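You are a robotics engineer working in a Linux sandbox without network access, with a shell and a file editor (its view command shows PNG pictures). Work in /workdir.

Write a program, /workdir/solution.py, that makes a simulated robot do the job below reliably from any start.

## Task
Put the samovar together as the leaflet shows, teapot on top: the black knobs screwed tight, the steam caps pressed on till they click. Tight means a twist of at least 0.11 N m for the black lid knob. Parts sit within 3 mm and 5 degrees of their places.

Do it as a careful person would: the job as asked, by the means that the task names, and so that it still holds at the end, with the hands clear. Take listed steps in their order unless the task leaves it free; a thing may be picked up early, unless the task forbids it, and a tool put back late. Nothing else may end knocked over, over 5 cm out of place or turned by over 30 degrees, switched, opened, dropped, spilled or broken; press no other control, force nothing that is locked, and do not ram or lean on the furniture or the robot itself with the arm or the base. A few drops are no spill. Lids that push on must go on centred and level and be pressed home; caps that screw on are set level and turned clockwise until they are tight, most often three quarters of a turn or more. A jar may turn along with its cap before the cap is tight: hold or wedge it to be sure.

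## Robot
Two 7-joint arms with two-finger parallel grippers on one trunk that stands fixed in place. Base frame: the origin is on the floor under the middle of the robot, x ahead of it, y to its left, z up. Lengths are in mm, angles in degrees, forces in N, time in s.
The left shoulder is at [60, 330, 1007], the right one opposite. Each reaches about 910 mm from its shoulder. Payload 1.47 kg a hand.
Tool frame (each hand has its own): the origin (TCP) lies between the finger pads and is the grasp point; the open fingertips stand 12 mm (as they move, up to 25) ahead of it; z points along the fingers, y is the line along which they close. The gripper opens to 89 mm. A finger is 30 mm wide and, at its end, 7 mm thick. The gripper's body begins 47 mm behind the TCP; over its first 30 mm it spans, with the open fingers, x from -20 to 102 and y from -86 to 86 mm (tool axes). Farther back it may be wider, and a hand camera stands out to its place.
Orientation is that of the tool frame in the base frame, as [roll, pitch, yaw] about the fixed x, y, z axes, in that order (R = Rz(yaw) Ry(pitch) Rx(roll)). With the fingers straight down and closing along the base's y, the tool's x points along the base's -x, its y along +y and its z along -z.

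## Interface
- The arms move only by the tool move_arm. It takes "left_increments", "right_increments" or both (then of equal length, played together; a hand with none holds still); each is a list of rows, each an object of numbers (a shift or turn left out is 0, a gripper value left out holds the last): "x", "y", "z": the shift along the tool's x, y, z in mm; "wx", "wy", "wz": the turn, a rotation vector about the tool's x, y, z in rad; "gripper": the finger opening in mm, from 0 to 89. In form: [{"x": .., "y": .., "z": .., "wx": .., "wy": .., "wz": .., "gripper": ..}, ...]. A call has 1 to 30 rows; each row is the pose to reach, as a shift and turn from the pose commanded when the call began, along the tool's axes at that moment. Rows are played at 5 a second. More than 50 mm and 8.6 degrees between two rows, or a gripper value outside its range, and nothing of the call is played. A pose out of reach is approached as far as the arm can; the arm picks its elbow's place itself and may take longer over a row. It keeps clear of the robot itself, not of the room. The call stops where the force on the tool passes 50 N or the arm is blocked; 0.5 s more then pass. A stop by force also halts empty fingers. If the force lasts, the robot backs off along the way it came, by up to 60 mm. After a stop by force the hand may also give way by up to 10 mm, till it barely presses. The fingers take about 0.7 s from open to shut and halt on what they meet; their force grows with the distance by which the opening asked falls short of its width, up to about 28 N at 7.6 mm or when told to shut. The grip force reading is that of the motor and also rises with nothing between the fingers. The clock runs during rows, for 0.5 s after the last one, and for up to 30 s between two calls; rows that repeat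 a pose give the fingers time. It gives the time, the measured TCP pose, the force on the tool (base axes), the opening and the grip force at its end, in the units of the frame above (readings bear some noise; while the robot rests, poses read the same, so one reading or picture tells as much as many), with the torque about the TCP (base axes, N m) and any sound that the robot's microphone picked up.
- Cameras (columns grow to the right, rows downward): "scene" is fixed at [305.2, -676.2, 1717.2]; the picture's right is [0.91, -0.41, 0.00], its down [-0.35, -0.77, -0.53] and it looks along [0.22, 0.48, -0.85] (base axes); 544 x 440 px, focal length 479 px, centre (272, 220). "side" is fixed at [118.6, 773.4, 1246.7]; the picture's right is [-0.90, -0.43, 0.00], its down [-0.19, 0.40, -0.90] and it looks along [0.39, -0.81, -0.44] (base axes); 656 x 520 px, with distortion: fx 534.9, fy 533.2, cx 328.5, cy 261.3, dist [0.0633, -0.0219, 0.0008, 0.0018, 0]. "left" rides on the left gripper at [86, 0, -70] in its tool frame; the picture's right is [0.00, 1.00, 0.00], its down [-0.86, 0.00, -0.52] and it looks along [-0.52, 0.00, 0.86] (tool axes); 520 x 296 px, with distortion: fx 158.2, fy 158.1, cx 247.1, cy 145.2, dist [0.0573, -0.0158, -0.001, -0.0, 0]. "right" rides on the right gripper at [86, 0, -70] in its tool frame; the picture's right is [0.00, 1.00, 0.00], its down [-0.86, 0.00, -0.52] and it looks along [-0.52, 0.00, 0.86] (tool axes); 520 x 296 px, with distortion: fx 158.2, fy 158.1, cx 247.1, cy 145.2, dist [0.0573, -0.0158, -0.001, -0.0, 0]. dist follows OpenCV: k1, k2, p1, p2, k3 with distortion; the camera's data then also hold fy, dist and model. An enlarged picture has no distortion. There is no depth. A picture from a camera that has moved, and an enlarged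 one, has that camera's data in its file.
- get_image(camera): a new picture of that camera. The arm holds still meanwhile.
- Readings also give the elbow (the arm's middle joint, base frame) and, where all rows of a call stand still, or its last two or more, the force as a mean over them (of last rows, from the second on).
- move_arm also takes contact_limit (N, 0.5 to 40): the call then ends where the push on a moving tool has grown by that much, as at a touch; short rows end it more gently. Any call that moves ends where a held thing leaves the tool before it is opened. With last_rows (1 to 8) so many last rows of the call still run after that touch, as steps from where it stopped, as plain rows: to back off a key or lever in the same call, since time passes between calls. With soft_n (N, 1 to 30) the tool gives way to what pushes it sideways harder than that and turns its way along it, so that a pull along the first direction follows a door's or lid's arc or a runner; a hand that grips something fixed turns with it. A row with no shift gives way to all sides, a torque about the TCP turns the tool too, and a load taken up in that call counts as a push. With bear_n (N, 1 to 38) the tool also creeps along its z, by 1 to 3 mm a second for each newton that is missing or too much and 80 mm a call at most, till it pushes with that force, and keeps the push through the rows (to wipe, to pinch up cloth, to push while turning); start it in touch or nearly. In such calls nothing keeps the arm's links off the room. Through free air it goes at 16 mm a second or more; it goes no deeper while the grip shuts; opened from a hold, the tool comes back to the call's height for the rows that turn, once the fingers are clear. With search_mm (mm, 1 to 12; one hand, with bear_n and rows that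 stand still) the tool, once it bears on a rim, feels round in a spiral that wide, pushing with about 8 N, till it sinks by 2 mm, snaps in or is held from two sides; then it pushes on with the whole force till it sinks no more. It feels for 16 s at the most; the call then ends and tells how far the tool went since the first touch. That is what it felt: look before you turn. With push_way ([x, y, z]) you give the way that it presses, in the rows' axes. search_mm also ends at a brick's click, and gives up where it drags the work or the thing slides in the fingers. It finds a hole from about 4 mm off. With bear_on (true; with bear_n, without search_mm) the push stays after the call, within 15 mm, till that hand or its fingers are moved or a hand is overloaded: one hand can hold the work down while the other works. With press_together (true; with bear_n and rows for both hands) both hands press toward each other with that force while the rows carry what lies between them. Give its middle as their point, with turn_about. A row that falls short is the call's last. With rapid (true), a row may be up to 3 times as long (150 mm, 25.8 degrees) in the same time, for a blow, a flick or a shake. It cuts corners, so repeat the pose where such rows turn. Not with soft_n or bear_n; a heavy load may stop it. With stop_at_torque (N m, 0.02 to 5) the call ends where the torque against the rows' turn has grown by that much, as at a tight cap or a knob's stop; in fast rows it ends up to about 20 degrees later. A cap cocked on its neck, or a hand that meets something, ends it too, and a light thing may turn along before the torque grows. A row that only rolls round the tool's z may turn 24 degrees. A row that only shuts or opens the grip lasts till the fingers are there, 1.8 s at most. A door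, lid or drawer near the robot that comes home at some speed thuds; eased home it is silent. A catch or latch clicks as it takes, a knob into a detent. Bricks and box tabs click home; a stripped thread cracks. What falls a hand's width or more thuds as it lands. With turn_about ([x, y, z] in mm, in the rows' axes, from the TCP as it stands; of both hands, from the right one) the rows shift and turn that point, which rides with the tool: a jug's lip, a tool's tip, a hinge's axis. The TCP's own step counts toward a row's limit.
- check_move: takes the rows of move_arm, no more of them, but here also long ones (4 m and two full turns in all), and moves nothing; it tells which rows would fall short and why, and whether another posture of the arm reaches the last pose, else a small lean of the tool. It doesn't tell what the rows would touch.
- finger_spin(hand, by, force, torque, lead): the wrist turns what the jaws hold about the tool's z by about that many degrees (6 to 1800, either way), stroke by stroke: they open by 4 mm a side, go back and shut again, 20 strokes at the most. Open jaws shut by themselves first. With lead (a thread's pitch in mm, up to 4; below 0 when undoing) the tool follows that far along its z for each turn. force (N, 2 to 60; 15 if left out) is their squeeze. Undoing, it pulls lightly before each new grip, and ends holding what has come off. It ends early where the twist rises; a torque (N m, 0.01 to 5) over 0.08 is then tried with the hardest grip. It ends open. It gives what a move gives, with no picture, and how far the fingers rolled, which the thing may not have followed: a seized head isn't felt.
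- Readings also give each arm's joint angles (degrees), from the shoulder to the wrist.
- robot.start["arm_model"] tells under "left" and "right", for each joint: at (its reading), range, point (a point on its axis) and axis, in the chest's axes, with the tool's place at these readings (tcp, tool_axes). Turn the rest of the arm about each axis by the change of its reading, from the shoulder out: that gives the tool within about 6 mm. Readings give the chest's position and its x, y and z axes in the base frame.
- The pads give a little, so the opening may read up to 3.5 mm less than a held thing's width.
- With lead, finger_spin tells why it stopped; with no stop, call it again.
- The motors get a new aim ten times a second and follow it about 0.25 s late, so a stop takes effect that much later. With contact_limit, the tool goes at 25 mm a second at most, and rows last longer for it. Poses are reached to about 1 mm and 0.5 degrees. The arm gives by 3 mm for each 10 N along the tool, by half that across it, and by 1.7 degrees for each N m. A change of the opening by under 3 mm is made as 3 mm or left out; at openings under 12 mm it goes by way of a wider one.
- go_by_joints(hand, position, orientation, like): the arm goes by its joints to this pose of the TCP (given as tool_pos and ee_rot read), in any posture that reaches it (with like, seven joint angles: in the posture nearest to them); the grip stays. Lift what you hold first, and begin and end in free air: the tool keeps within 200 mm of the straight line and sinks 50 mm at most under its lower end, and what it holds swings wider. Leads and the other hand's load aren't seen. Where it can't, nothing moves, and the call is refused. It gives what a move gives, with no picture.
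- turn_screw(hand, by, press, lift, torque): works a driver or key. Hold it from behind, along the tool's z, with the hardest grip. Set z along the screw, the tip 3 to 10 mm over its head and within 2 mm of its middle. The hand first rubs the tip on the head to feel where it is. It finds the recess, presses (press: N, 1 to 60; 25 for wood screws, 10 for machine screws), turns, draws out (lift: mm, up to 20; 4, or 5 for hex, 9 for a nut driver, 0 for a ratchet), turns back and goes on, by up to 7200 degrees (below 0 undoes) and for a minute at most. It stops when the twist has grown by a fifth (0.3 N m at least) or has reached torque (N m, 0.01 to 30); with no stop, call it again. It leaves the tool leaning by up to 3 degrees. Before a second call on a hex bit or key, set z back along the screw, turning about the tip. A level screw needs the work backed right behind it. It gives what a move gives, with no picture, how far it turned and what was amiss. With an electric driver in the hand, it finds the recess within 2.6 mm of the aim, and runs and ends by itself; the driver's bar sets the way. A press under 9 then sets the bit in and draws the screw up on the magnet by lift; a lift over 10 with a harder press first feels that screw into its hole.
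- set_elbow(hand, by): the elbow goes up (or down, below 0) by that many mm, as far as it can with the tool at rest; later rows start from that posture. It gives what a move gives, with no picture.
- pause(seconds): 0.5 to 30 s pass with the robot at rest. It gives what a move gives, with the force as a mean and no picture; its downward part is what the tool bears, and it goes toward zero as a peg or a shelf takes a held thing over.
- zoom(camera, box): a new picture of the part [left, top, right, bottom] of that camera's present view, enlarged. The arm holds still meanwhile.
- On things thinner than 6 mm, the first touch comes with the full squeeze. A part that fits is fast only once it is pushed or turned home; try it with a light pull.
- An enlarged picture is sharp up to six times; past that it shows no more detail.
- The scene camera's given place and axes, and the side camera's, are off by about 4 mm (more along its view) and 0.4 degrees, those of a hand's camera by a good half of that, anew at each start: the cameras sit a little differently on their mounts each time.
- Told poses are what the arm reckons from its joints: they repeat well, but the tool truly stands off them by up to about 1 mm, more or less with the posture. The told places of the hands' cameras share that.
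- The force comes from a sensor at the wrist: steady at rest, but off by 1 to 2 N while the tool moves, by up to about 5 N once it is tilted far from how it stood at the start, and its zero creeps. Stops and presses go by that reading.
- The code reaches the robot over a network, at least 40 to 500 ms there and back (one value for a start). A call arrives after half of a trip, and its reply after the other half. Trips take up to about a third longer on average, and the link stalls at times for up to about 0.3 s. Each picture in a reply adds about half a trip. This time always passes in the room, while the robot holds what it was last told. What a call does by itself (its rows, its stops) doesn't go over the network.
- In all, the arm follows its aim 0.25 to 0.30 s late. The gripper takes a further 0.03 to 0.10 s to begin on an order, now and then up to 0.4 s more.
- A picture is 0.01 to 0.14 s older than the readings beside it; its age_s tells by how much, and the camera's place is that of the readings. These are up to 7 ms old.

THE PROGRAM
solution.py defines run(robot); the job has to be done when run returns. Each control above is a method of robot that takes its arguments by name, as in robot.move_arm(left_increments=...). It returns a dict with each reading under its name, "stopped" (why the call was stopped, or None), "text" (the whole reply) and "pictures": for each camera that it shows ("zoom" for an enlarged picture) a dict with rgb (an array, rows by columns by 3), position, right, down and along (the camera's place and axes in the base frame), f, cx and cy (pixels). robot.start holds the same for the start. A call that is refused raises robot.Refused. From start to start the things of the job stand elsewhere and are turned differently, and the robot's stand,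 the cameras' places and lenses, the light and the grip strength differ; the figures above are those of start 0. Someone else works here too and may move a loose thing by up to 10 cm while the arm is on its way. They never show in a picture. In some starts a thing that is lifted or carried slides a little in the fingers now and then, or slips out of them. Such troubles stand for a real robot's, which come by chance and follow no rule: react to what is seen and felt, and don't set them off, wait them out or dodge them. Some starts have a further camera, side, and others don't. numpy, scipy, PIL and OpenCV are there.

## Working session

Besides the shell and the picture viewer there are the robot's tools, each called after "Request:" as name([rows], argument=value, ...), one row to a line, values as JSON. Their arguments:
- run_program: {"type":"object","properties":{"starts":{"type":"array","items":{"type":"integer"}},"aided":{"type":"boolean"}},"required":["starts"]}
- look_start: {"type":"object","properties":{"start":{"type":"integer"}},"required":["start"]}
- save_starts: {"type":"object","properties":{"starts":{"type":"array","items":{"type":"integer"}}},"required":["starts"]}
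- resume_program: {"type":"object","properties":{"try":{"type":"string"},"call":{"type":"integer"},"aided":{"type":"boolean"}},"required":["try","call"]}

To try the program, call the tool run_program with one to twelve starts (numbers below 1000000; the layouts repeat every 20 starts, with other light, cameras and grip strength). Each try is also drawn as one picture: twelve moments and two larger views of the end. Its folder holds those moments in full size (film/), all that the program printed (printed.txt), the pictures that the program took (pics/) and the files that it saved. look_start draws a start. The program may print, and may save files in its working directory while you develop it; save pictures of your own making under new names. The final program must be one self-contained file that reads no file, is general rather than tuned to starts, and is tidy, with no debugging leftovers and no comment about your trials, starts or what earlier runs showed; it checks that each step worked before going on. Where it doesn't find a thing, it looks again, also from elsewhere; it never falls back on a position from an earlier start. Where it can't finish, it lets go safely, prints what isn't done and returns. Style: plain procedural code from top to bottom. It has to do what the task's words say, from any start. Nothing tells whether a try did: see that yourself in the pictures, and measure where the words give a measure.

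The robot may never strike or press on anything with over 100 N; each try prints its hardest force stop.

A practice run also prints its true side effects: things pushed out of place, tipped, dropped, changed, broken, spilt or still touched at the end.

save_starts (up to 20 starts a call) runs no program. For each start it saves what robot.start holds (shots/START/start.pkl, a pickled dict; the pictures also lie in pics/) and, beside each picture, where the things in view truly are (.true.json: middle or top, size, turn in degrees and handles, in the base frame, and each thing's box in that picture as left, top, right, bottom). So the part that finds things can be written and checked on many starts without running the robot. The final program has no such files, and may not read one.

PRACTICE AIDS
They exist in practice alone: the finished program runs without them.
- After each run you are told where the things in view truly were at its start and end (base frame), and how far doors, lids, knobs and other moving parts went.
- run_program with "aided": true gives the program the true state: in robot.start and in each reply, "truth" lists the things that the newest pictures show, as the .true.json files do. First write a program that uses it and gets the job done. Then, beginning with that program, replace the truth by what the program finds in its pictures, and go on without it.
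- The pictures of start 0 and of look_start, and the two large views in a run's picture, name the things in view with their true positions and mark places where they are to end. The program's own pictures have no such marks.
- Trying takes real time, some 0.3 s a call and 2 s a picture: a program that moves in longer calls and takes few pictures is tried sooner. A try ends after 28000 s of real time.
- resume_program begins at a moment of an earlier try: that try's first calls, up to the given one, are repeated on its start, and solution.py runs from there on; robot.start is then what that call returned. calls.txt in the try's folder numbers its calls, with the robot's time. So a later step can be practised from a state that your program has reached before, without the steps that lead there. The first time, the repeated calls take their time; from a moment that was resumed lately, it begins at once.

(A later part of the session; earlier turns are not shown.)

Request:
run_program(starts=[76,77,78,79], aided=true)

```text
start 76: the program ran to its end; ended at 2308 s after 1107 calls; force stops 0; side effects: sv pot on the floor; picture: runs/026_start76/film.png
truly, at the start (base frame, mm): ash pan middle [579.0, -293.0, 749.0], turned -108.0 degrees; samovar tap plug middle [665.0, -280.0, 769.0], turned -130.0 degrees; copper fire tube middle [485.0, -204.0, 812.0], turned 73.0 degrees; charcoal basket middle [633.0, 112.0, 796.0], turned 161.0 degrees; brass samovar lid middle [451.0, 371.0, 755.0], turned -30.0 degrees; brass teapot crown middle [645.0, 295.0, 765.0], turned 30.0 degrees; green teapot middle [456.0, -416.0, 771.0], turned 93.0 degrees; tea strainer middle [591.0, -434.0, 762.0], turned 156.0 degrees; green teapot lid middle [610.0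, -554.0, 755.0], turned -2.0 degrees; black lid knob middle [500.0, 175.0, 753.0], turned -137.0 degrees; black lid knob middle [419.0, 41.0, 753.0], turned -163.0 degrees; copper steam cap middle [535.0, 91.0, 748.0], turned -153.0 degrees; copper steam cap middle [725.0, 65.0, 748.0], turned 120.0 degrees; brass samovar boiler middle [558.0, -60.0, 827.0], turned -90.0 degrees
truly, at the end (base frame, mm): ash pan middle [596.0, -94.0, 762.0], turned -90.0 degrees; samovar tap plug middle [487.0, -60.0, 845.0], turned 88.0 degrees; copper fire tube middle [595.0, -60.0, 882.0], turned 107.0 degrees; charcoal basket middle [595.0, -60.0, 911.0], turned 135.0 degrees; brass samovar lid middle [595.0, -60.0, 923.0], turned 91.0 degrees; brass teapot crown middle [596.0, -59.0, 963.0], turned -28.0 degrees; green teapot middle [-193.0, -298.0, 31.0], turned 142.0 degrees; tea strainer middle [591.0, -434.0, 762.0], turned 156.0 degrees; green teapot lid middle [610.0, -554.0, 755.0], turned -2.0 degrees; black lid knob middle [596.0, -108.0, 933.0], turned -123.0 degrees; black lid knob middle [595.0, -12.0, 933.0], turned -70.0 degrees; copper steam cap middle [643.0, -59.0, 927.0], turned -158.0 degrees; copper steam cap middle [547.0, -61.0, 927.0], turned -157.0 degrees
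Trouble with the lid knob: test drop
Trouble with the steam cap: test drop
Trouble with the teapot crown: test drop
Trouble with the teapot: stopped in row 18 (right hand): the held thing left the tool
Trouble with the teapot: it is not where it was
Trouble with the teapot: it is not where it was
Trouble with the teapot: it is not to be found
Trouble with the teapot: it is not to be found
Trouble with the teapot: it is not where it was
Trouble with the teapot: it is not to be found
Not done: teapot, tea strainer, teapot lid

start 77: the program ran to its end; ended at 1635 s after 841 calls; force stops 0; side effects: none; picture: runs/026_start77/film.png
truly, at the start (base frame, mm): ash pan middle [469.0, -161.0, 749.0], turned -87.0 degrees; samovar tap plug middle [218.0, -75.0, 769.0], turned 2.0 degrees; copper fire tube middle [582.0, 186.0, 812.0], turned -58.0 degrees; charcoal basket middle [450.0, 215.0, 796.0], turned 176.0 degrees; brass samovar lid middle [324.0, 350.0, 755.0], turned 176.0 degrees; brass teapot crown middle [655.0, 313.0, 765.0], turned -84.0 degrees; green teapot middle [241.0, -274.0, 771.0], turned 16.0 degrees; tea strainer middle [443.0, -364.0, 762.0], turned 105.0 degrees; green teapot lid middle [384.0, -188.0, 755.0], turned -104.0 degrees; black lid knob middle [222.0, 231.0, 753.0], turned -155.0 degrees; black lid knob middle [215.0, 397.0, 753.0], turned 109.0 degrees; copper steam cap middle [520.0, 339.0, 748.0], turned -61.0 degrees; copper steam cap middle [230.0, 66.0, 748.0], turned -166.0 degrees; brass samovar boiler middle [408.0, 40.0, 827.0], turned -90.0 degrees; samovar leaflet middle [637.0, -324.0, 873.0], turned -91.0 degrees
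truly, at the end (base frame, mm): ash pan middle [446.0, 5.0, 762.0], turned -90.0 degrees; samovar tap plug middle [337.0, 39.0, 845.0], turned -90.0 degrees; copper fire tube middle [445.0, 40.0, 882.0], turned -58.0 degrees; charcoal basket middle [444.0, 40.0, 911.0], turned -158.0 degrees; brass samovar lid middle [445.0, 40.0, 923.0], turned 91.0 degrees; brass teapot crown middle [445.0, 41.0, 963.0], turned 149.0 degrees; green teapot middle [445.0, 41.0, 1005.0], turned -91.0 degrees; tea strainer middle [444.0, 40.0, 1025.0], turned 35.0 degrees; green teapot lid middle [445.0, 40.0, 1055.0], turned -165.0 degrees; black lid knob middle [445.0, -8.0, 933.0], turned 158.0 degrees; copper steam cap middle [493.0, 41.0, 927.0], turned -64.0 degrees; copper steam cap middle [397.0, 40.0, 927.0], turned -5.0 degrees; foil-wrapped kebab middle [235.0, -850.0, 755.0], turned -6.0 degrees
Trouble with the fire tube: test drop
Trouble with the lid knob: test drop
Trouble with the teapot crown: test drop
Trouble with the teapot: the left hand fell short
Trouble with the teapot: the left hand fell short
Trouble with the tea strainer: test drop
Trouble with the tea strainer: the left hand fell short
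Trouble with the tea strainer: the left hand fell short
Trouble with the teapot lid: test drop
Done: the samovar is put together.

start 78: the program ran to its end; ended at 1784 s after 900 calls; force stops 0; side effects: none; picture: runs/026_start78/film.png
truly, at the start (base frame, mm): ash pan middle [522.0, -157.0, 749.0], turned 82.0 degrees; samovar tap plug middle [347.0, 98.0, 769.0], turned 40.0 degrees; copper fire tube middle [728.0, 54.0, 812.0], turned 29.0 degrees; charcoal basket middle [440.0, 248.0, 796.0], turned 112.0 degrees; brass samovar lid middle [611.0, 388.0, 755.0], turned 166.0 degrees; brass teapot crown middle [421.0, 395.0, 765.0], turned -152.0 degrees; green teapot middle [388.0, -272.0, 771.0], turned -9.0 degrees; tea strainer middle [543.0, -280.0, 762.0], turned 126.0 degrees; green teapot lid middle [429.0, -142.0, 755.0], turned 109.0 degrees; black lid knob middle [428.0, 518.0, 753.0], turned 157.0 degrees; black lid knob middle [315.0, 414.0, 753.0], turned -9.0 degrees; copper steam cap middle [365.0, 274.0, 748.0], turned 160.0 degrees; copper steam cap middle [702.0, 132.0, 748.0], turned -135.0 degrees; brass samovar boiler middle [508.0, 90.0, 827.0], turned -90.0 degrees; samovar leaflet middle [734.0, -250.0, 873.0], turned -92.0 degrees
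truly, at the end (base frame, mm): ash pan middle [545.0, 55.0, 762.0], turned -90.0 degrees; samovar tap plug middle [437.0, 90.0, 845.0], turned 89.0 degrees; copper fire tube middle [545.0, 90.0, 882.0], turned 29.0 degrees; charcoal basket middle [545.0, 90.0, 911.0], turned 110.0 degrees; brass samovar lid middle [545.0, 90.0, 923.0], turned 91.0 degrees; brass teapot crown middle [545.0, 89.0, 963.0], turned -58.0 degrees; green teapot middle [546.0, 90.0, 1005.0], turned -90.0 degrees; tea strainer middle [546.0, 89.0, 1025.0], turned 87.0 degrees; green teapot lid middle [546.0, 89.0, 1055.0], turned 166.0 degrees; black lid knob middle [544.0, 138.0, 933.0], turned -102.0 degrees; black lid knob middle [546.0, 42.0, 933.0], turned 111.0 degrees; copper steam cap middle [497.0, 89.0, 927.0], turned 175.0 degrees; copper steam cap middle [593.0, 90.0, 927.0], turned 121.0 degrees; foil-wrapped kebab middle [335.0, -800.0, 755.0], turned -6.0 degrees
Trouble with the samovar lid: test drop
Trouble with the lid knob: test drop
Trouble with the steam cap: test drop
Trouble with the teapot crown: test drop
Trouble with the tea strainer: test drop
Trouble with the tea strainer: the left hand fell short
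Done: the samovar is put together.

start 79: the program ran to its end; ended at 1915 s after 853 calls; force stops 0; side effects: sv knob1 on the floor; picture: runs/026_start79/film.png
truly, at the start (base frame, mm): ash pan middle [582.0, -141.0, 749.0], turned -79.0 degrees; samovar tap plug middle [359.0, -55.0, 769.0], turned -135.0 degrees; copper fire tube middle [346.0, 128.0, 812.0], turned 48.0 degrees; charcoal basket middle [725.0, 299.0, 796.0], turned -158.0 degrees; brass samovar lid middle [421.0, 282.0, 755.0], turned -82.0 degrees; brass teapot crown middle [525.0, 483.0, 765.0], turned 86.0 degrees; green teapot middle [481.0, -281.0, 771.0], turned 9.0 degrees; tea strainer middle [549.0, -416.0, 762.0], turned 119.0 degrees; green teapot lid middle [467.0, -128.0, 755.0], turned 98.0 degrees; black lid knob middle [355.0, -162.0, 753.0], turned -91.0 degrees; black lid knob middle [536.0, 241.0, 753.0], turned -80.0 degrees; copper steam cap middle [342.0, 3.0, 748.0], turned 54.0 degrees; copper steam cap middle [537.0, 307.0, 748.0], turned 134.0 degrees; brass samovar boiler middle [508.0, 40.0, 827.0], turned -90.0 degrees; samovar leaflet middle [744.0, -290.0, 873.0], turned -90.0 degrees
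truly, at the end (base frame, mm): ash pan middle [545.0, 6.0, 762.0], turned -90.0 degrees; samovar tap plug middle [437.0, 40.0, 845.0], turned -90.0 degrees; copper fire tube middle [545.0, 40.0, 882.0], turned 41.0 degrees; charcoal basket middle [546.0, 40.0, 911.0], turned 47.0 degrees; brass samovar lid middle [545.0, 40.0, 923.0], turned -90.0 degrees; brass teapot crown middle [518.0, 488.0, 765.0], turned 81.0 degrees; green teapot middle [361.0, -241.0, 771.0], turned 9.0 degrees; tea strainer middle [549.0, -416.0, 762.0], turned 119.0 degrees; green teapot lid middle [467.0, -128.0, 755.0], turned 98.0 degrees; black lid knob middle [355.0, -162.0, 753.0], turned -91.0 degrees; black lid knob middle [-114.0, 222.0, 12.0], turned -106.0 degrees; copper steam cap middle [342.0, 3.0, 748.0], turned 54.0 degrees; copper steam cap middle [537.0, 307.0, 748.0], turned 134.0 degrees; foil-wrapped kebab middle [335.0, -850.0, 755.0], turned -6.0 degrees
Trouble with the charcoal basket: stopped in row 3 (left hand): the held thing left the tool
Trouble with the samovar lid: test drop
Trouble with the lid knob: test drop
Trouble with the lid knob: it is not where it was
Trouble with the lid knob: it is not where it was
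Trouble with the lid knob: it is not where it was
Trouble with the lid knob: it is not where it was
Trouble with the lid knob: it is not where it was
Trouble with the lid knob: it is not where it was
Not done: lid knob, lid knob, steam cap, steam cap, teapot crown, teapot, tea strainer, teapot lid
```

```bash
cd /workdir && ls && ls runs | tail -12 && wc -l dev/*.py && cat build.sh && cat show.sh
```

```text
__pycache__
build.sh
dev
pics
runs
shots
show.sh
solution.py
start0
test
023_start73
023_start74
023_start75
024_start64
025_start76
025_start77
025_start78
025_start79
026_start76
026_start77
026_start78
026_start79
   234 dev/a_geo.py
    74 dev/b_parts.py
   189 dev/c_fit.py
   330 dev/d_arm.py
   343 dev/e_find.py
   205 dev/f_look.py
   334 dev/g_plan.py
   196 dev/h_work.py
    91 dev/hooks.py
   110 dev/i_fasten.py
     3 dev/load.py
    16 dev/mont.py
    27 dev/rect.py
    66 dev/tools.py
   213 dev/y_job.py
  2431 total
#!/bin/bash
# build.sh [dev main]: with a dev main, the hooks are added
cd /workdir
if [ -n "$1" ]; then cat dev/[a-y]_*.py dev/tools.py dev/hooks.py "$1" > solution.py; else cat dev/[a-z]_*.py > solution.py; fi
python -m py_compile solution.py && wc -l solution.py
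#!/bin/bash
# show.sh run [from-pattern [to-pattern]]
f=$(ls -d /workdir/runs/$1*)/log.txt
sed -n "/${2:-.}/,/${3:-NEVERMATCH}/p" $f | grep -v "move_arm.* {} p" | cut -c1-${W:-200}
```

```bash
cd /workdir && cat dev/y_job.py
```

```text
# ---------------------------------------------------------------- the job

def step(name, host, seat, entry, guides, mouth, span, side=None, way=UP, peek=0, near=4, beyond=6, play=0,
         fasten=None):
    """A step of the leaflet: a part goes on its host. Places and directions are in the host's frame.

    seat, entry, way: where it ends, how far it slides to get there, and the way back out
    guides, mouth, span: the parts that lead it in, and where and how widely to look at those
    side, peek: the side for the camera, and how far to move on to see past the part
    near, beyond, play: how near to its seat it has to get, how far past that to aim, how far it may be set aside
    fasten: what makes it fast there
    """
    return SimpleNamespace(**locals())


ON_LID, CHIMNEY = ("lid", "knob", "cap"), ("tube", "basket")
LEAFLET = [
    step("plug", "boiler", TAP_AT @ shift(z=75.6) @ turn(z=90), 24, ("boiler",), (-108, 0, 95), 30, side=180),
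    step("pan", "boiler", shift(0, -34.4, 13.2) @ turn(z=-90), 84, ("boiler",), (0, -53, 22), 40, way=(0, -1, 0),
         near=8, beyond=1, fasten=fasten_pan),
    step("tube", "boiler", shift(z=70), 105, ("boiler",), (0, 0, 140), 50),
    step("basket", "tube", shift(z=45), 100, ("tube",), (0, 0, 145), 30),
    step("lid", "boiler", shift(z=168), 59, CHIMNEY, (0, 0, 227), 28, peek=75, near=3),
    *[step("knob", "lid", stud @ shift(z=10.5), 11, ON_LID, (0, 0, 15), 66, bearing(stud[:2, 3]), near=7,
           fasten=fasten_knob) for stud in STUDS],
    *[step("cap", "lid", vent @ shift(z=10.5), 9, ON_LID, (0, 0, 15), 66, bearing(vent[:2, 3]), near=7,
           fasten=fasten_cap) for vent in VENTS],
    step("crown", "lid", shift(z=30), 29, CHIMNEY, (0, 0, 55), 28, peek=35),
    step("teapot", "crown", shift(z=36) @ turn(z=90), 14, ("crown",), (0, 0, 45), 45, play=0.8),
    step("strainer", "teapot", shift(z=29), 34, ("teapot",), (0, 0, 55), 42, play=0.9),
    step("teapot lid", "strainer", shift(z=37), 7, ("teapot", "strainer"), (0, 0, 35), 42, near=3.5,
         play=0.5),
]
# The order in which things are looked for: those that are easy to tell apart come first.
THINGS = ("leaflet", "boiler", "lid", "teapot", "tube", "crown", "pan", "basket", "strainer", "teapot lid", "ring",
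          "plug", "knob", "knob", "cap", "cap")
MISHAPS = 6


def loose(name):
    """A part of that name that is still to be fitted; upright ones first."""
    parts = [thing for thing in accounted() if thing.name == name and not thing.fitted]
    if not parts:
        raise Trouble("it is not to be found")
    return min(parts, key=lambda thing: lean(thing.pose) > 10)


def goal_of(task):
    """A step in the base frame."""
    host = fitted(task.host).pose
    goal = SimpleNamespace(step=task, **vars(task))
    goal.pose, goal.mouth, goal.way = host @ task.seat, place(host, task.mouth), host[:3, :3] @ task.way
    if task.name == "lid":
        goal.pose[:2, 3] = goal.mouth[:2] = fitted("tube").pose[:2, 3]
    if task.name == "teapot":
        goal.pose[:3, :3] = (cell.boiler.pose @ task.seat)[:3, :3]
    if task.side is not None:
        goal.side = task.side + bearing(host[:3, 0])
    return goal


def relay(move):
    """Take a part from one place on the table to another."""
    arm, thing = move.arm, move.thing
    take(move)
    lift(arm, thing, thing.pose @ move.grip.away)
    set_down(arm, move.end)
    if lean(move.start) > 10:
        examine(thing, True)


def mount_part(move):
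    """Put a part in its seat, fasten it and check it. One that is there already is turned, fastened or seated anew."""
    arm, thing, goal = move.arm, move.thing, move.goal
    take(move)
    offset = thing.pose[:3, 3] - move.end[:3, 3]
    if not thing.seated and length(offset) < 4:
        play(arm, [move.end @ inverse(arm.hold)] * 2, contact_limit=8)
    elif not (thing.seated and goal.fasten):
        to_go = goal.entry + 15 - offset @ goal.way
        engaged = length(np.cross(offset, goal.way)) < 8 and to_go > 15
        lift(arm, thing, drawn_out(goal, arm.aim, to_go) if engaged else thing.pose @ move.grip.away)
        seat = slide_home(arm, goal, move.end)
        move.end = raised(seat, move.end[2, 3] - seat[2, 3])
    thing.pose, thing.seated, arm.load, arm.way_out = move.end, True, None, [backed(arm.aim, 40)]
    if goal.fasten:
        goal.fasten(arm, thing, goal)
    let_go(arm)
    inspect(arm, thing)
    thing.fitted = True


def lower(arm):
    """Lower what the fingers have caught until it touches something, and let it go there."""
    play(arm, [raised(arm.pose, cell.table - arm.pose[2, 3])], 8, contact_limit=3)
    fingers(arm, arm.opening + 8)
    arm.way_out = None
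    play(arm, [backed(arm.aim, 60)], contact_limit=12)


def free_hand(move):
    """Back the working hand out of where it is, put back what it still holds, and park it."""
    arm = cell.working
    if arm is None:
        return
    order("pause", seconds=1)
    if arm.load and (arm.knocked or not max(arm.shut - 5, 3) < arm.opening < arm.shut + 5):
        if arm.opening > 3:
            lower(arm)
        arm.load.missing, arm.load, cell.fell = True, None, True
    if arm.way_out:
        if not arm.load and 3 < arm.opening < arm.grip.slack - 2:
            fingers(arm, arm.grip.slack)
        if play(arm, arm.way_out, contact_limit=12)["stopped"] and arm.load:
            arm.load.seated = True
            let_go(arm)
    if arm.load:
        set_down(arm, way_down(arm) if aloft(arm.load.name, move.start) else move.start)
    park(arm)


def recover(move, goal):
    """After a mishap see where everything is now. A part that is nowhere on the table may be in its seat."""
    free_hand(move)
    if not (move and move.thing.seated):
        search(goal=goal)
    if move and move.thing.missing and move.goal.host:
        move.thing.missing, move.thing.seated = False, True


def do_step(task):
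    """Bring a part to its place, through whatever goes wrong on the way. Tells whether it got there."""
    move, mishaps, upset = None, 0, False
    for _ in range(3 * MISHAPS):
        try:
            if upset:
                recover(move, goal_of(task))
                upset = False
            if not (move and move.thing.seated):
                move = next_move(loose(task.name), goal_of(task))
            if move.goal.host:
                mount_part(move)
                return True
            relay(move)
        except Trouble as trouble:
            print(f"Trouble with the {PARTS[task.name].title}: {trouble}")
            mishaps, upset = mishaps + 1, True
            if mishaps > MISHAPS:
                break
    give_up(move)
    return False


def check_plug():
    """What falls may hit the tap plug. If that has been turned out of true, it no longer counts as fitted."""
    arm, plug, cell.fell = cell.working, cell.plug, False
    cloud = place(plug.pose, CLOUDS["plug"])
    if overlook(arm, cloud.mean(0), 200, 0):
        poses = [plug.pose @ turn(z=angle) for angle in range(0, 180, 15)]
        pose, share = best_fit(look_at(arm, cloud), SHAPES["plug"], poses, (2, 2, 1.5, 1, 1, 6), screens(arm, plug), 5)
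        if share > 0.5 and abs(wrap(difference(goal_of(LEAFLET[0]).pose, pose)[5], 180)) > 5:
            plug.pose, plug.fitted, plug.seated = pose, False, False


def give_up(move):
    """Put down what is held, if need be right where it is."""
    arm = cell.working
    if not succeeds(lambda: free_hand(move), 1) and arm.load:
        succeeds(lambda: lower(arm), 1)
        arm.load = None


def set_up(robot):
    start = robot.start
    cell.robot, cell.working, cell.table, cell.heard, cell.fell = robot, None, TABLE_HEIGHT, "", False
    cell.things = [SimpleNamespace(name=name, pose=None, missing=True, seated=False, fitted=name == "boiler")
                   for name in THINGS]
    cell.leaflet, cell.boiler, cell.plug = (cell.things[THINGS.index(name)] for name in ("leaflet", "boiler", "plug"))
    cell.arms = {hand: SimpleNamespace(hand=hand, side=side, load=None, way_out=None, shunned=[])
                 for hand, side in (("left", 1), ("right", -1))}
    note(start)
    for hand, arm in cell.arms.items():
        arm.shoulder = np.array(start["chest position"]) + start["arm_model"][hand]["point"][0]
        arm.aim, arm.lens = arm.pose, start["pictures"][hand]
        arm.mount = inverse(arm.pose) @ camera_pose(arm.lens)


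def succeeds(action, times):
    """Try something up to so many times. Tells whether it worked."""
    for _ in range(times):
        try:
            action()
            return True
        except Trouble as trouble:
            print(f"Trouble: {trouble}")
    return False


def assemble(robot):
    set_up(robot)
    left = list(LEAFLET)
    if succeeds(get_bearings, 3):
        while left and do_step(left[0]):
            left.pop(0)
            if cell.fell and succeeds(check_plug, 1) and not cell.plug.fitted:
                left.insert(0, LEAFLET[0])
    succeeds(lambda: cell.working and park(cell.working), 2)
    if left:
        print("Not done: " + ", ".join(PARTS[task.name].title for task in left))
    else:
        print("Done: the samovar is put together.")
```

```bash
cd /workdir && cat dev/d_arm.py
```

```text
# ---------------------------------------------------------------- the arms

TABLE_HEIGHT = 740.0
AHEAD, UP = np.array([1.0, 0.0, 0.0]), np.array([0.0, 0.0, 1.0])
UPPER_ARM, FOREARM, WRIST_OFFSET, HAND_LENGTH = 297.7, 351.2, 76.0, 247.0
SHORTEST, LONGEST = 215.0, 638.0
WIDEST = 89.0
EASY_JOINTS = [-50, -25, 0, 115, 0, 88, 0]

cell = SimpleNamespace()


class Trouble(Exception):
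    """A step did not go as planned."""


def downward(azimuth, tilt=0.0):
    """The fingers down, the camera toward the azimuth; a positive tilt raises the camera."""
    return turn(z=azimuth) @ turn(x=180) @ turn(y=tilt)


def fingertip(opening):
    return float(np.interp(opening, [0, 15, 30, 50, 70, 89], [24.5, 25.6, 25.2, 23.0, 18.8, 12.4]))


def note(reply):
    for hand, arm in cell.arms.items():
        arm.pose = shift(*reply[hand + "_tool_pos"])
        arm.pose[:3, :3] = Rotation.from_euler("xyz", reply[hand + "_ee_rot"], degrees=True).as_matrix()
        arm.opening, arm.joints = reply[hand + "_opening"], np.array(reply[hand + "_joint angles"], float)
        arm.force = np.array(reply.get(hand + "_mean force", reply[hand + "_contact_force"]), float)
        arm.torque = np.array(reply[hand + "_torque"], float)
    cell.heard += str(reply.get("heard") or "")
    return reply


def order(control, **arguments):
    try:
        return note(getattr(cell.robot, control)(**arguments))
    except cell.robot.Refused as refusal:
        raise Trouble(f"the robot refused a move: {refusal}") from None


def between(start, end, stride=40.0, angle=8.0):
    step = difference(start, end)
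    count = max(1, int(np.ceil(max(length(step[:3]) / stride, length(step[3:]) / angle))))
    return [moved(start, step * (index + 1) / count) for index in range(count)]


def play(arm, corners, stride=40.0, opening=None, **options):
    """Send the tool straight from pose to pose, until something stops it. Gives the last reply."""
    poses = [pose for start, end in zip([arm.aim] + corners, corners) for pose in between(start, end, stride)]
    for first in range(0, len(poses), 20):
        rows = []
        for pose in poses[first:first + 20]:
            step = difference(np.eye(4), inverse(arm.aim) @ pose)
            rows.append(dict(zip(("x", "y", "z", "wx", "wy", "wz"), np.r_[step[:3], np.radians(step[3:])].tolist())))
            if opening is not None:
                rows[-1]["gripper"] = float(opening)
        reply = order("move_arm", **{arm.hand + "_increments": rows}, **options)
        miss = difference(pose, arm.pose)
        if reply["stopped"] or abs(miss).max() > 15:
            arm.aim = arm.pose
            break
        if "contact_limit" in options:
            arm.aim = pose
        else:
            arm.aim = moved(pose, 0.4 * miss) if abs(miss).max() < 1.2 else arm.pose
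    return reply


def glide(arm, *corners, **options):
    """A move through free air."""
    reply = play(arm, [*corners, corners[-1]], **options)
    if not reply["stopped"] and 1.5 < abs(difference(corners[-1], arm.pose)).max() < 15:
        reply = play(arm, [corners[-1]] * 2)
    if reply["stopped"]:
        arm.knocked = "force" in reply["stopped"]
        raise Trouble(reply["stopped"].split(";")[0])
    if abs(difference(corners[-1], arm.pose)).max() > 4:
        arm.shunned.append(corners[-1])
        raise Trouble(f"the {arm.hand} hand fell short")


def fingers(arm, opening):
    order("move_arm", **{arm.hand + "_increments": [{"gripper": float(min(opening, WIDEST))}]})


# ---------------------------------------------------------------- reach and room

def square_to(axis, vector):
    """The direction of a vector's part at right angles to an axis."""
    part = vector - (vector @ axis) * axis
    return part / length(part)


def posture(arm, pose):
    """The wrist's distance from the shoulder, its roll and bend, and places along the wrist and forearm."""
    axis = pose[:3, 2]
    flange = pose[:3, 3] - HAND_LENGTH * axis
    side = square_to(axis, flange - arm.shoulder)
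    wrist = flange - WRIST_OFFSET * side
    span = length(wrist - arm.shoulder)
    way = (wrist - arm.shoulder) / span
    along = (UPPER_ARM ** 2 - FOREARM ** 2 + span ** 2) / (2 * span)
    elbow = arm.shoulder + along * way + np.sqrt(max(UPPER_ARM ** 2 - along ** 2, 0)) * square_to(way, UP)
    roll = np.degrees(np.arccos(np.clip(side @ pose[:3, 0], -1, 1)))
    bend = np.degrees(np.arctan2((wrist - elbow) @ side, (wrist - elbow) @ axis))
    return span, roll, bend, np.vstack([flange, np.linspace(wrist, elbow, 8)])


def drooping(arm, pose, joints):
    """Those places when the tool points sideways and the elbow swings out; the wrist's housing then hangs down."""
    axis, way = pose[:3, 2], (joints[1] - arm.shoulder) / length(joints[1] - arm.shoulder)
    sideways = axis @ np.cross(way, square_to(way, UP))
    elbow = arm.shoulder + place(turn(*-100 * sideways * way), joints[-1] - arm.shoulder)
    wrist = joints[0] - WRIST_OFFSET * square_to(axis, joints[0] - elbow)
    return np.linspace(wrist - 42 * abs(sideways) * UP, elbow, 8)


def body_gap(arm, joints):
    """How far places along an arm are from the other arm's shoulder."""
    return np.linalg.norm(joints - arm.shoulder * (1, -1, 1), axis=1).min() - 200


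def strain(arm, pose):
    """What a pose costs the arm: nothing in the middle of its range, endless outside it."""
    span, roll, bend, joints = posture(arm, pose)
    if not SHORTEST <= span <= LONGEST or roll > 163 or bend < 5 or pose[0, 3] < 170 or body_gap(arm, joints) < 20:
        return np.inf
    across = -arm.side * pose[1, 3]
    failed = any(length(pose[:3, 3] - other[:3, 3]) < 50 and abs(pose - other)[:3, :3].max() < 0.35
                 for other in arm.shunned)
    return (max(span - 570, 290 - span, 0) / 12 + max(roll - 130, 0) / 6 + max(35 - bend, 0) / 5
            + max(across - 100, 0) / 15 + max(80 - body_gap(arm, joints), 0) / 6 + 30 * failed)


def hand_boxes(opening):
    """The gripper in the tool frame, as boxes (x, y and z from and to) and how far each is rounded out."""
    tip, half = fingertip(opening), opening / 2
    finger = [(-15, 15, half, half + 7, tip - 40, tip, 0),
              (-8, 8, half + 7, half + 12, tip - 40, tip - 9, 0),
              (-18, 18, half + 2, half + 24, tip - 56, tip - 38, 0),
              (-8, 8, 12, min(88, half + 54), -92, tip - 52, 0)]
    body = [(-24, 24, -56, 56, -80, -47, 0), (-38, 38, -45, 45, -155, -80, 0), (-57, -30, -20, 20, -120, -80, 0),
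            (38, 85, -20, 20, -130, -90, 0), (93, 93, -12, 12, -85, -85, 20), (0, 0, 0, 0, -255, -190, 45)]
    return np.array(finger + [(a, b, -d, -c, *rest) for a, b, c, d, *rest in finger] + body, float)


def box_gap(pose, boxes, balls):
    """How far the boxes at a pose are from the nearest of the balls (x, y, z, radius), up to 30 mm."""
    low, high, rounding = boxes[:, 0:6:2], boxes[:, 1:6:2], boxes[:, 6]
    local = (balls[:, :3] - pose[:3, 3]) @ pose[:3, :3]
    near = ((local > low.min(0) - 50) & (local < high.max(0) + 50)).all(1)
    beyond = np.maximum(low - local[near, None], local[near, None] - high)
    gaps = np.linalg.norm(beyond.clip(0), axis=2) + beyond.max(2).clip(None, 0) - rounding - balls[near, 3:]
    return gaps.min(initial=30.0)


def extent(pose, boxes, way):
    """How far along a direction the boxes at a pose reach."""
    local = way @ pose[:3, :3]
    return way @ pose[:3, 3] + (np.maximum(boxes[:, 0:6:2] * local, boxes[:, 1:6:2] * local).sum(1) + boxes[:, 6]).max()


def over_table(point, margin=0.0):
    return bool(((point[:2] > cell.top[0] + margin) & (point[:2] < cell.top[1] - margin)).all())


def table_gap(pose, boxes):
    """How far the boxes are from the table's top and from the wall behind it."""
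    return min(-extent(pose, boxes, -UP) - cell.table, cell.top[1, 0] + 15 - extent(pose, boxes, AHEAD))


def part_box(name):
    return np.r_[np.column_stack([CLOUDS[name].min(0), CLOUDS[name].max(0)]).ravel(), 0][None]


def balls_of(name, pose, radius=0.0):
    return np.column_stack([place(pose, CLOUDS[name]), np.full(len(CLOUDS[name]), radius)])


def others(*without):
    return [thing for thing in cell.things if thing.pose is not None and all(thing is not each for each in without)]


def fitted(name):
    return next(thing for thing in cell.things if thing.name == name and thing.fitted)


def scenery(*without):
    """Small balls all over what stands about; larger ones where its place is known less well."""
    balls = [balls_of(thing.name, thing.pose, 0 if thing.fitted else 6) for thing in others(*without)]
    return np.vstack(balls + [np.zeros((1, 4))])


def arm_gap(arm, pose, opening, balls):
    joints = posture(arm, pose)[3]
    places = np.vstack([joints, drooping(arm, pose, joints)]) if lean(pose) < 145 else joints
    tall = balls[balls[:, 2] > places[:, 2].min() - 100]
    forearm = np.linalg.norm(tall[:, None, :3] - places, axis=2).min(initial=200) - 62
    return min(box_gap(pose, hand_boxes(opening), balls), forearm, body_gap(arm, joints))


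def free_gap(arm, pose, opening, balls):
    """How far the arm and its load are from the table and the balls."""
    gaps = [arm_gap(arm, pose, opening, balls), table_gap(pose, hand_boxes(opening))]
    if arm.load:
        box = part_box(arm.load.name)
        gaps += [box_gap(pose @ arm.hold, box, balls), table_gap(pose @ arm.hold, box)]
        gaps += [] if over_table(pose[:3, 3], 20) else [10]
    return min(gaps)


# ---------------------------------------------------------------- travelling

# Steps aside at the ends of a route: back along the tool, outward, round the shoulder and up.
SIDESTEPS = ((0, 0, 0, 0), (45, 0, 0, 35), (0, -70, 0, 10), (0, 0, 9, 10), (0, 0, -9, 10), (0, 60, 0, 10),
             (60, 0, 0, 0), (0, 0, 3.5, 5), (0, 0, -3.5, 5))


def to_polar(arm, pose):
    """Distance and heading from the shoulder, height, and the tool's spin and lean as seen from there."""
    offset = pose[:3, 3] - arm.shoulder
    local = turn(z=-bearing(offset)) @ pose @ turn(x=180)
    swing = np.cross(UP, local[:3, 2])
    swing *= lean(local) / max(length(swing), 1e-9)
    return np.r_[length(offset[:2]), bearing(offset), pose[2, 3], bearing((turn(*-swing) @ local)[:3, 0]), swing[:2]]


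def from_polar(arm, values):
    """The pose for such values, drawn in or pushed out to where the arm reaches."""
    distance, heading, height, spin = values[:4]
    for _ in range(6):
        pose = (shift(*arm.shoulder[:2], height) @ turn(z=heading) @ shift(x=distance) @ turn(*values[4:])
                @ downward(spin))
        span = posture(arm, pose)[0]
        if SHORTEST <= span <= LONGEST:
            break
        distance += np.clip(span, SHORTEST + 2, LONGEST - 2) - span
    return pose


def routes(arm, goal, sidesteps):
    """Ways to a goal round the shoulder, with a step aside at each end: the low ones first, then higher ones and
    ones nearer the robot."""
    ends = np.array([to_polar(arm, pose) for pose in (arm.pose, goal)])
    aside = np.array([to_polar(arm, backed(pose, back)) + (*step, 0, 0, 0)
                      for pose, (back, *step) in zip((arm.pose, goal), sidesteps)])
    roll = arm.joints[6] * arm.side
    ends[0, 3] = roll + wrap(ends[0, 3] - roll)
    aside[:, 3] = ends[:, 3] + wrap(aside[:, 3] - ends[:, 3])
    lowest = aside[:, 2].min()
    for height in [lowest] + [level for level in cell.table + np.arange(110, 520, 45) if level > lowest + 15]:
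        for distance in (np.inf, 480, 340):
            over = [np.r_[end[:2], max(end[2], height), end[3:]] for end in aside]
            near = [np.r_[min(end[0], distance), end[1:]] for end in over]
            corners = [ends[0], aside[0], over[0], *near, over[1], aside[1], ends[1]]
            poses = []
            for start, end in zip(corners, corners[1:]):
                step = end - start
                far = length([step[0], np.radians(step[1]) * max(start[0], end[0]), step[2]])
                count = int(np.ceil(max(far / 32, length([step[1] + step[3], *step[4:]]) / 7) - 0.01))
                poses += [from_polar(arm, start + step * (index + 1) / count) for index in range(count)]
            yield poses[:-1] + [goal]


def free_route(arm, goal, opening):
    """The first route that keeps well clear of everything, or else the one that keeps clearest."""
    def gap_at(pose):
        key = pose.round(2).tobytes()
        if key not in known:
            known[key] = free_gap(arm, pose, opening, balls) if posture(arm, pose)[0] < LONGEST + 3 else -np.inf
        return known[key]

    balls, known = scenery(arm.load), {}
    wanted = min(25, *(free_gap(arm, end, opening, balls) - 1 for end in (arm.pose, goal)))
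    best, best_gap = None, min(wanted, 4) - 3
    for sidesteps in sorted(product(SIDESTEPS, repeat=2), key=lambda pair: sum(map(any, pair))):
        for poses in routes(arm, goal, sidesteps):
            gap = wanted
            for pose in poses[:-1]:
                gap = min(gap, gap_at(pose))
                if gap <= best_gap:
                    break
            if gap > best_gap:
                best, best_gap = poses, gap
            if gap == wanted:
                return best
        if best_gap >= min(wanted - 2, 9):
            break
    if best is None:
        arm.shunned.append(goal)
        raise Trouble(f"there is no free way for the {arm.hand} hand")
    return best


def travel(arm, goal, opening=None):
    """Bring the tool to a pose; the other arm makes room first."""
    if cell.working and cell.working is not arm:
        park(cell.working)
    cell.working, arm.way_out = arm, None
    glide(arm, *free_route(arm, goal, max(arm.opening, opening or 0)), opening=opening)


def wound(arm):
    return abs(arm.joints[2]) > 40


def unwind(arm):
    """Set the elbow upright again. Tells whether the arm found a way."""
    angles = Rotation.from_matrix(arm.pose[:3, :3]).as_euler("xyz", degrees=True)
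    try:
        order("go_by_joints", hand=arm.hand, position=arm.pose[:3, 3].tolist(), orientation=angles.tolist(),
              like=EASY_JOINTS)
    except Trouble:
        return False
    arm.aim = arm.pose
    return True


def park(arm):
    """Take the hand out to the side, with the arm in an easy posture."""
    for distance, heading in ((380, 50), (440, 40), (400, 60)):
        travel(arm, from_polar(arm, np.array([distance, heading * arm.side, cell.table + 360, 0, 0, 0])))
        if not wound(arm) or unwind(arm):
            break
    cell.working = None
```

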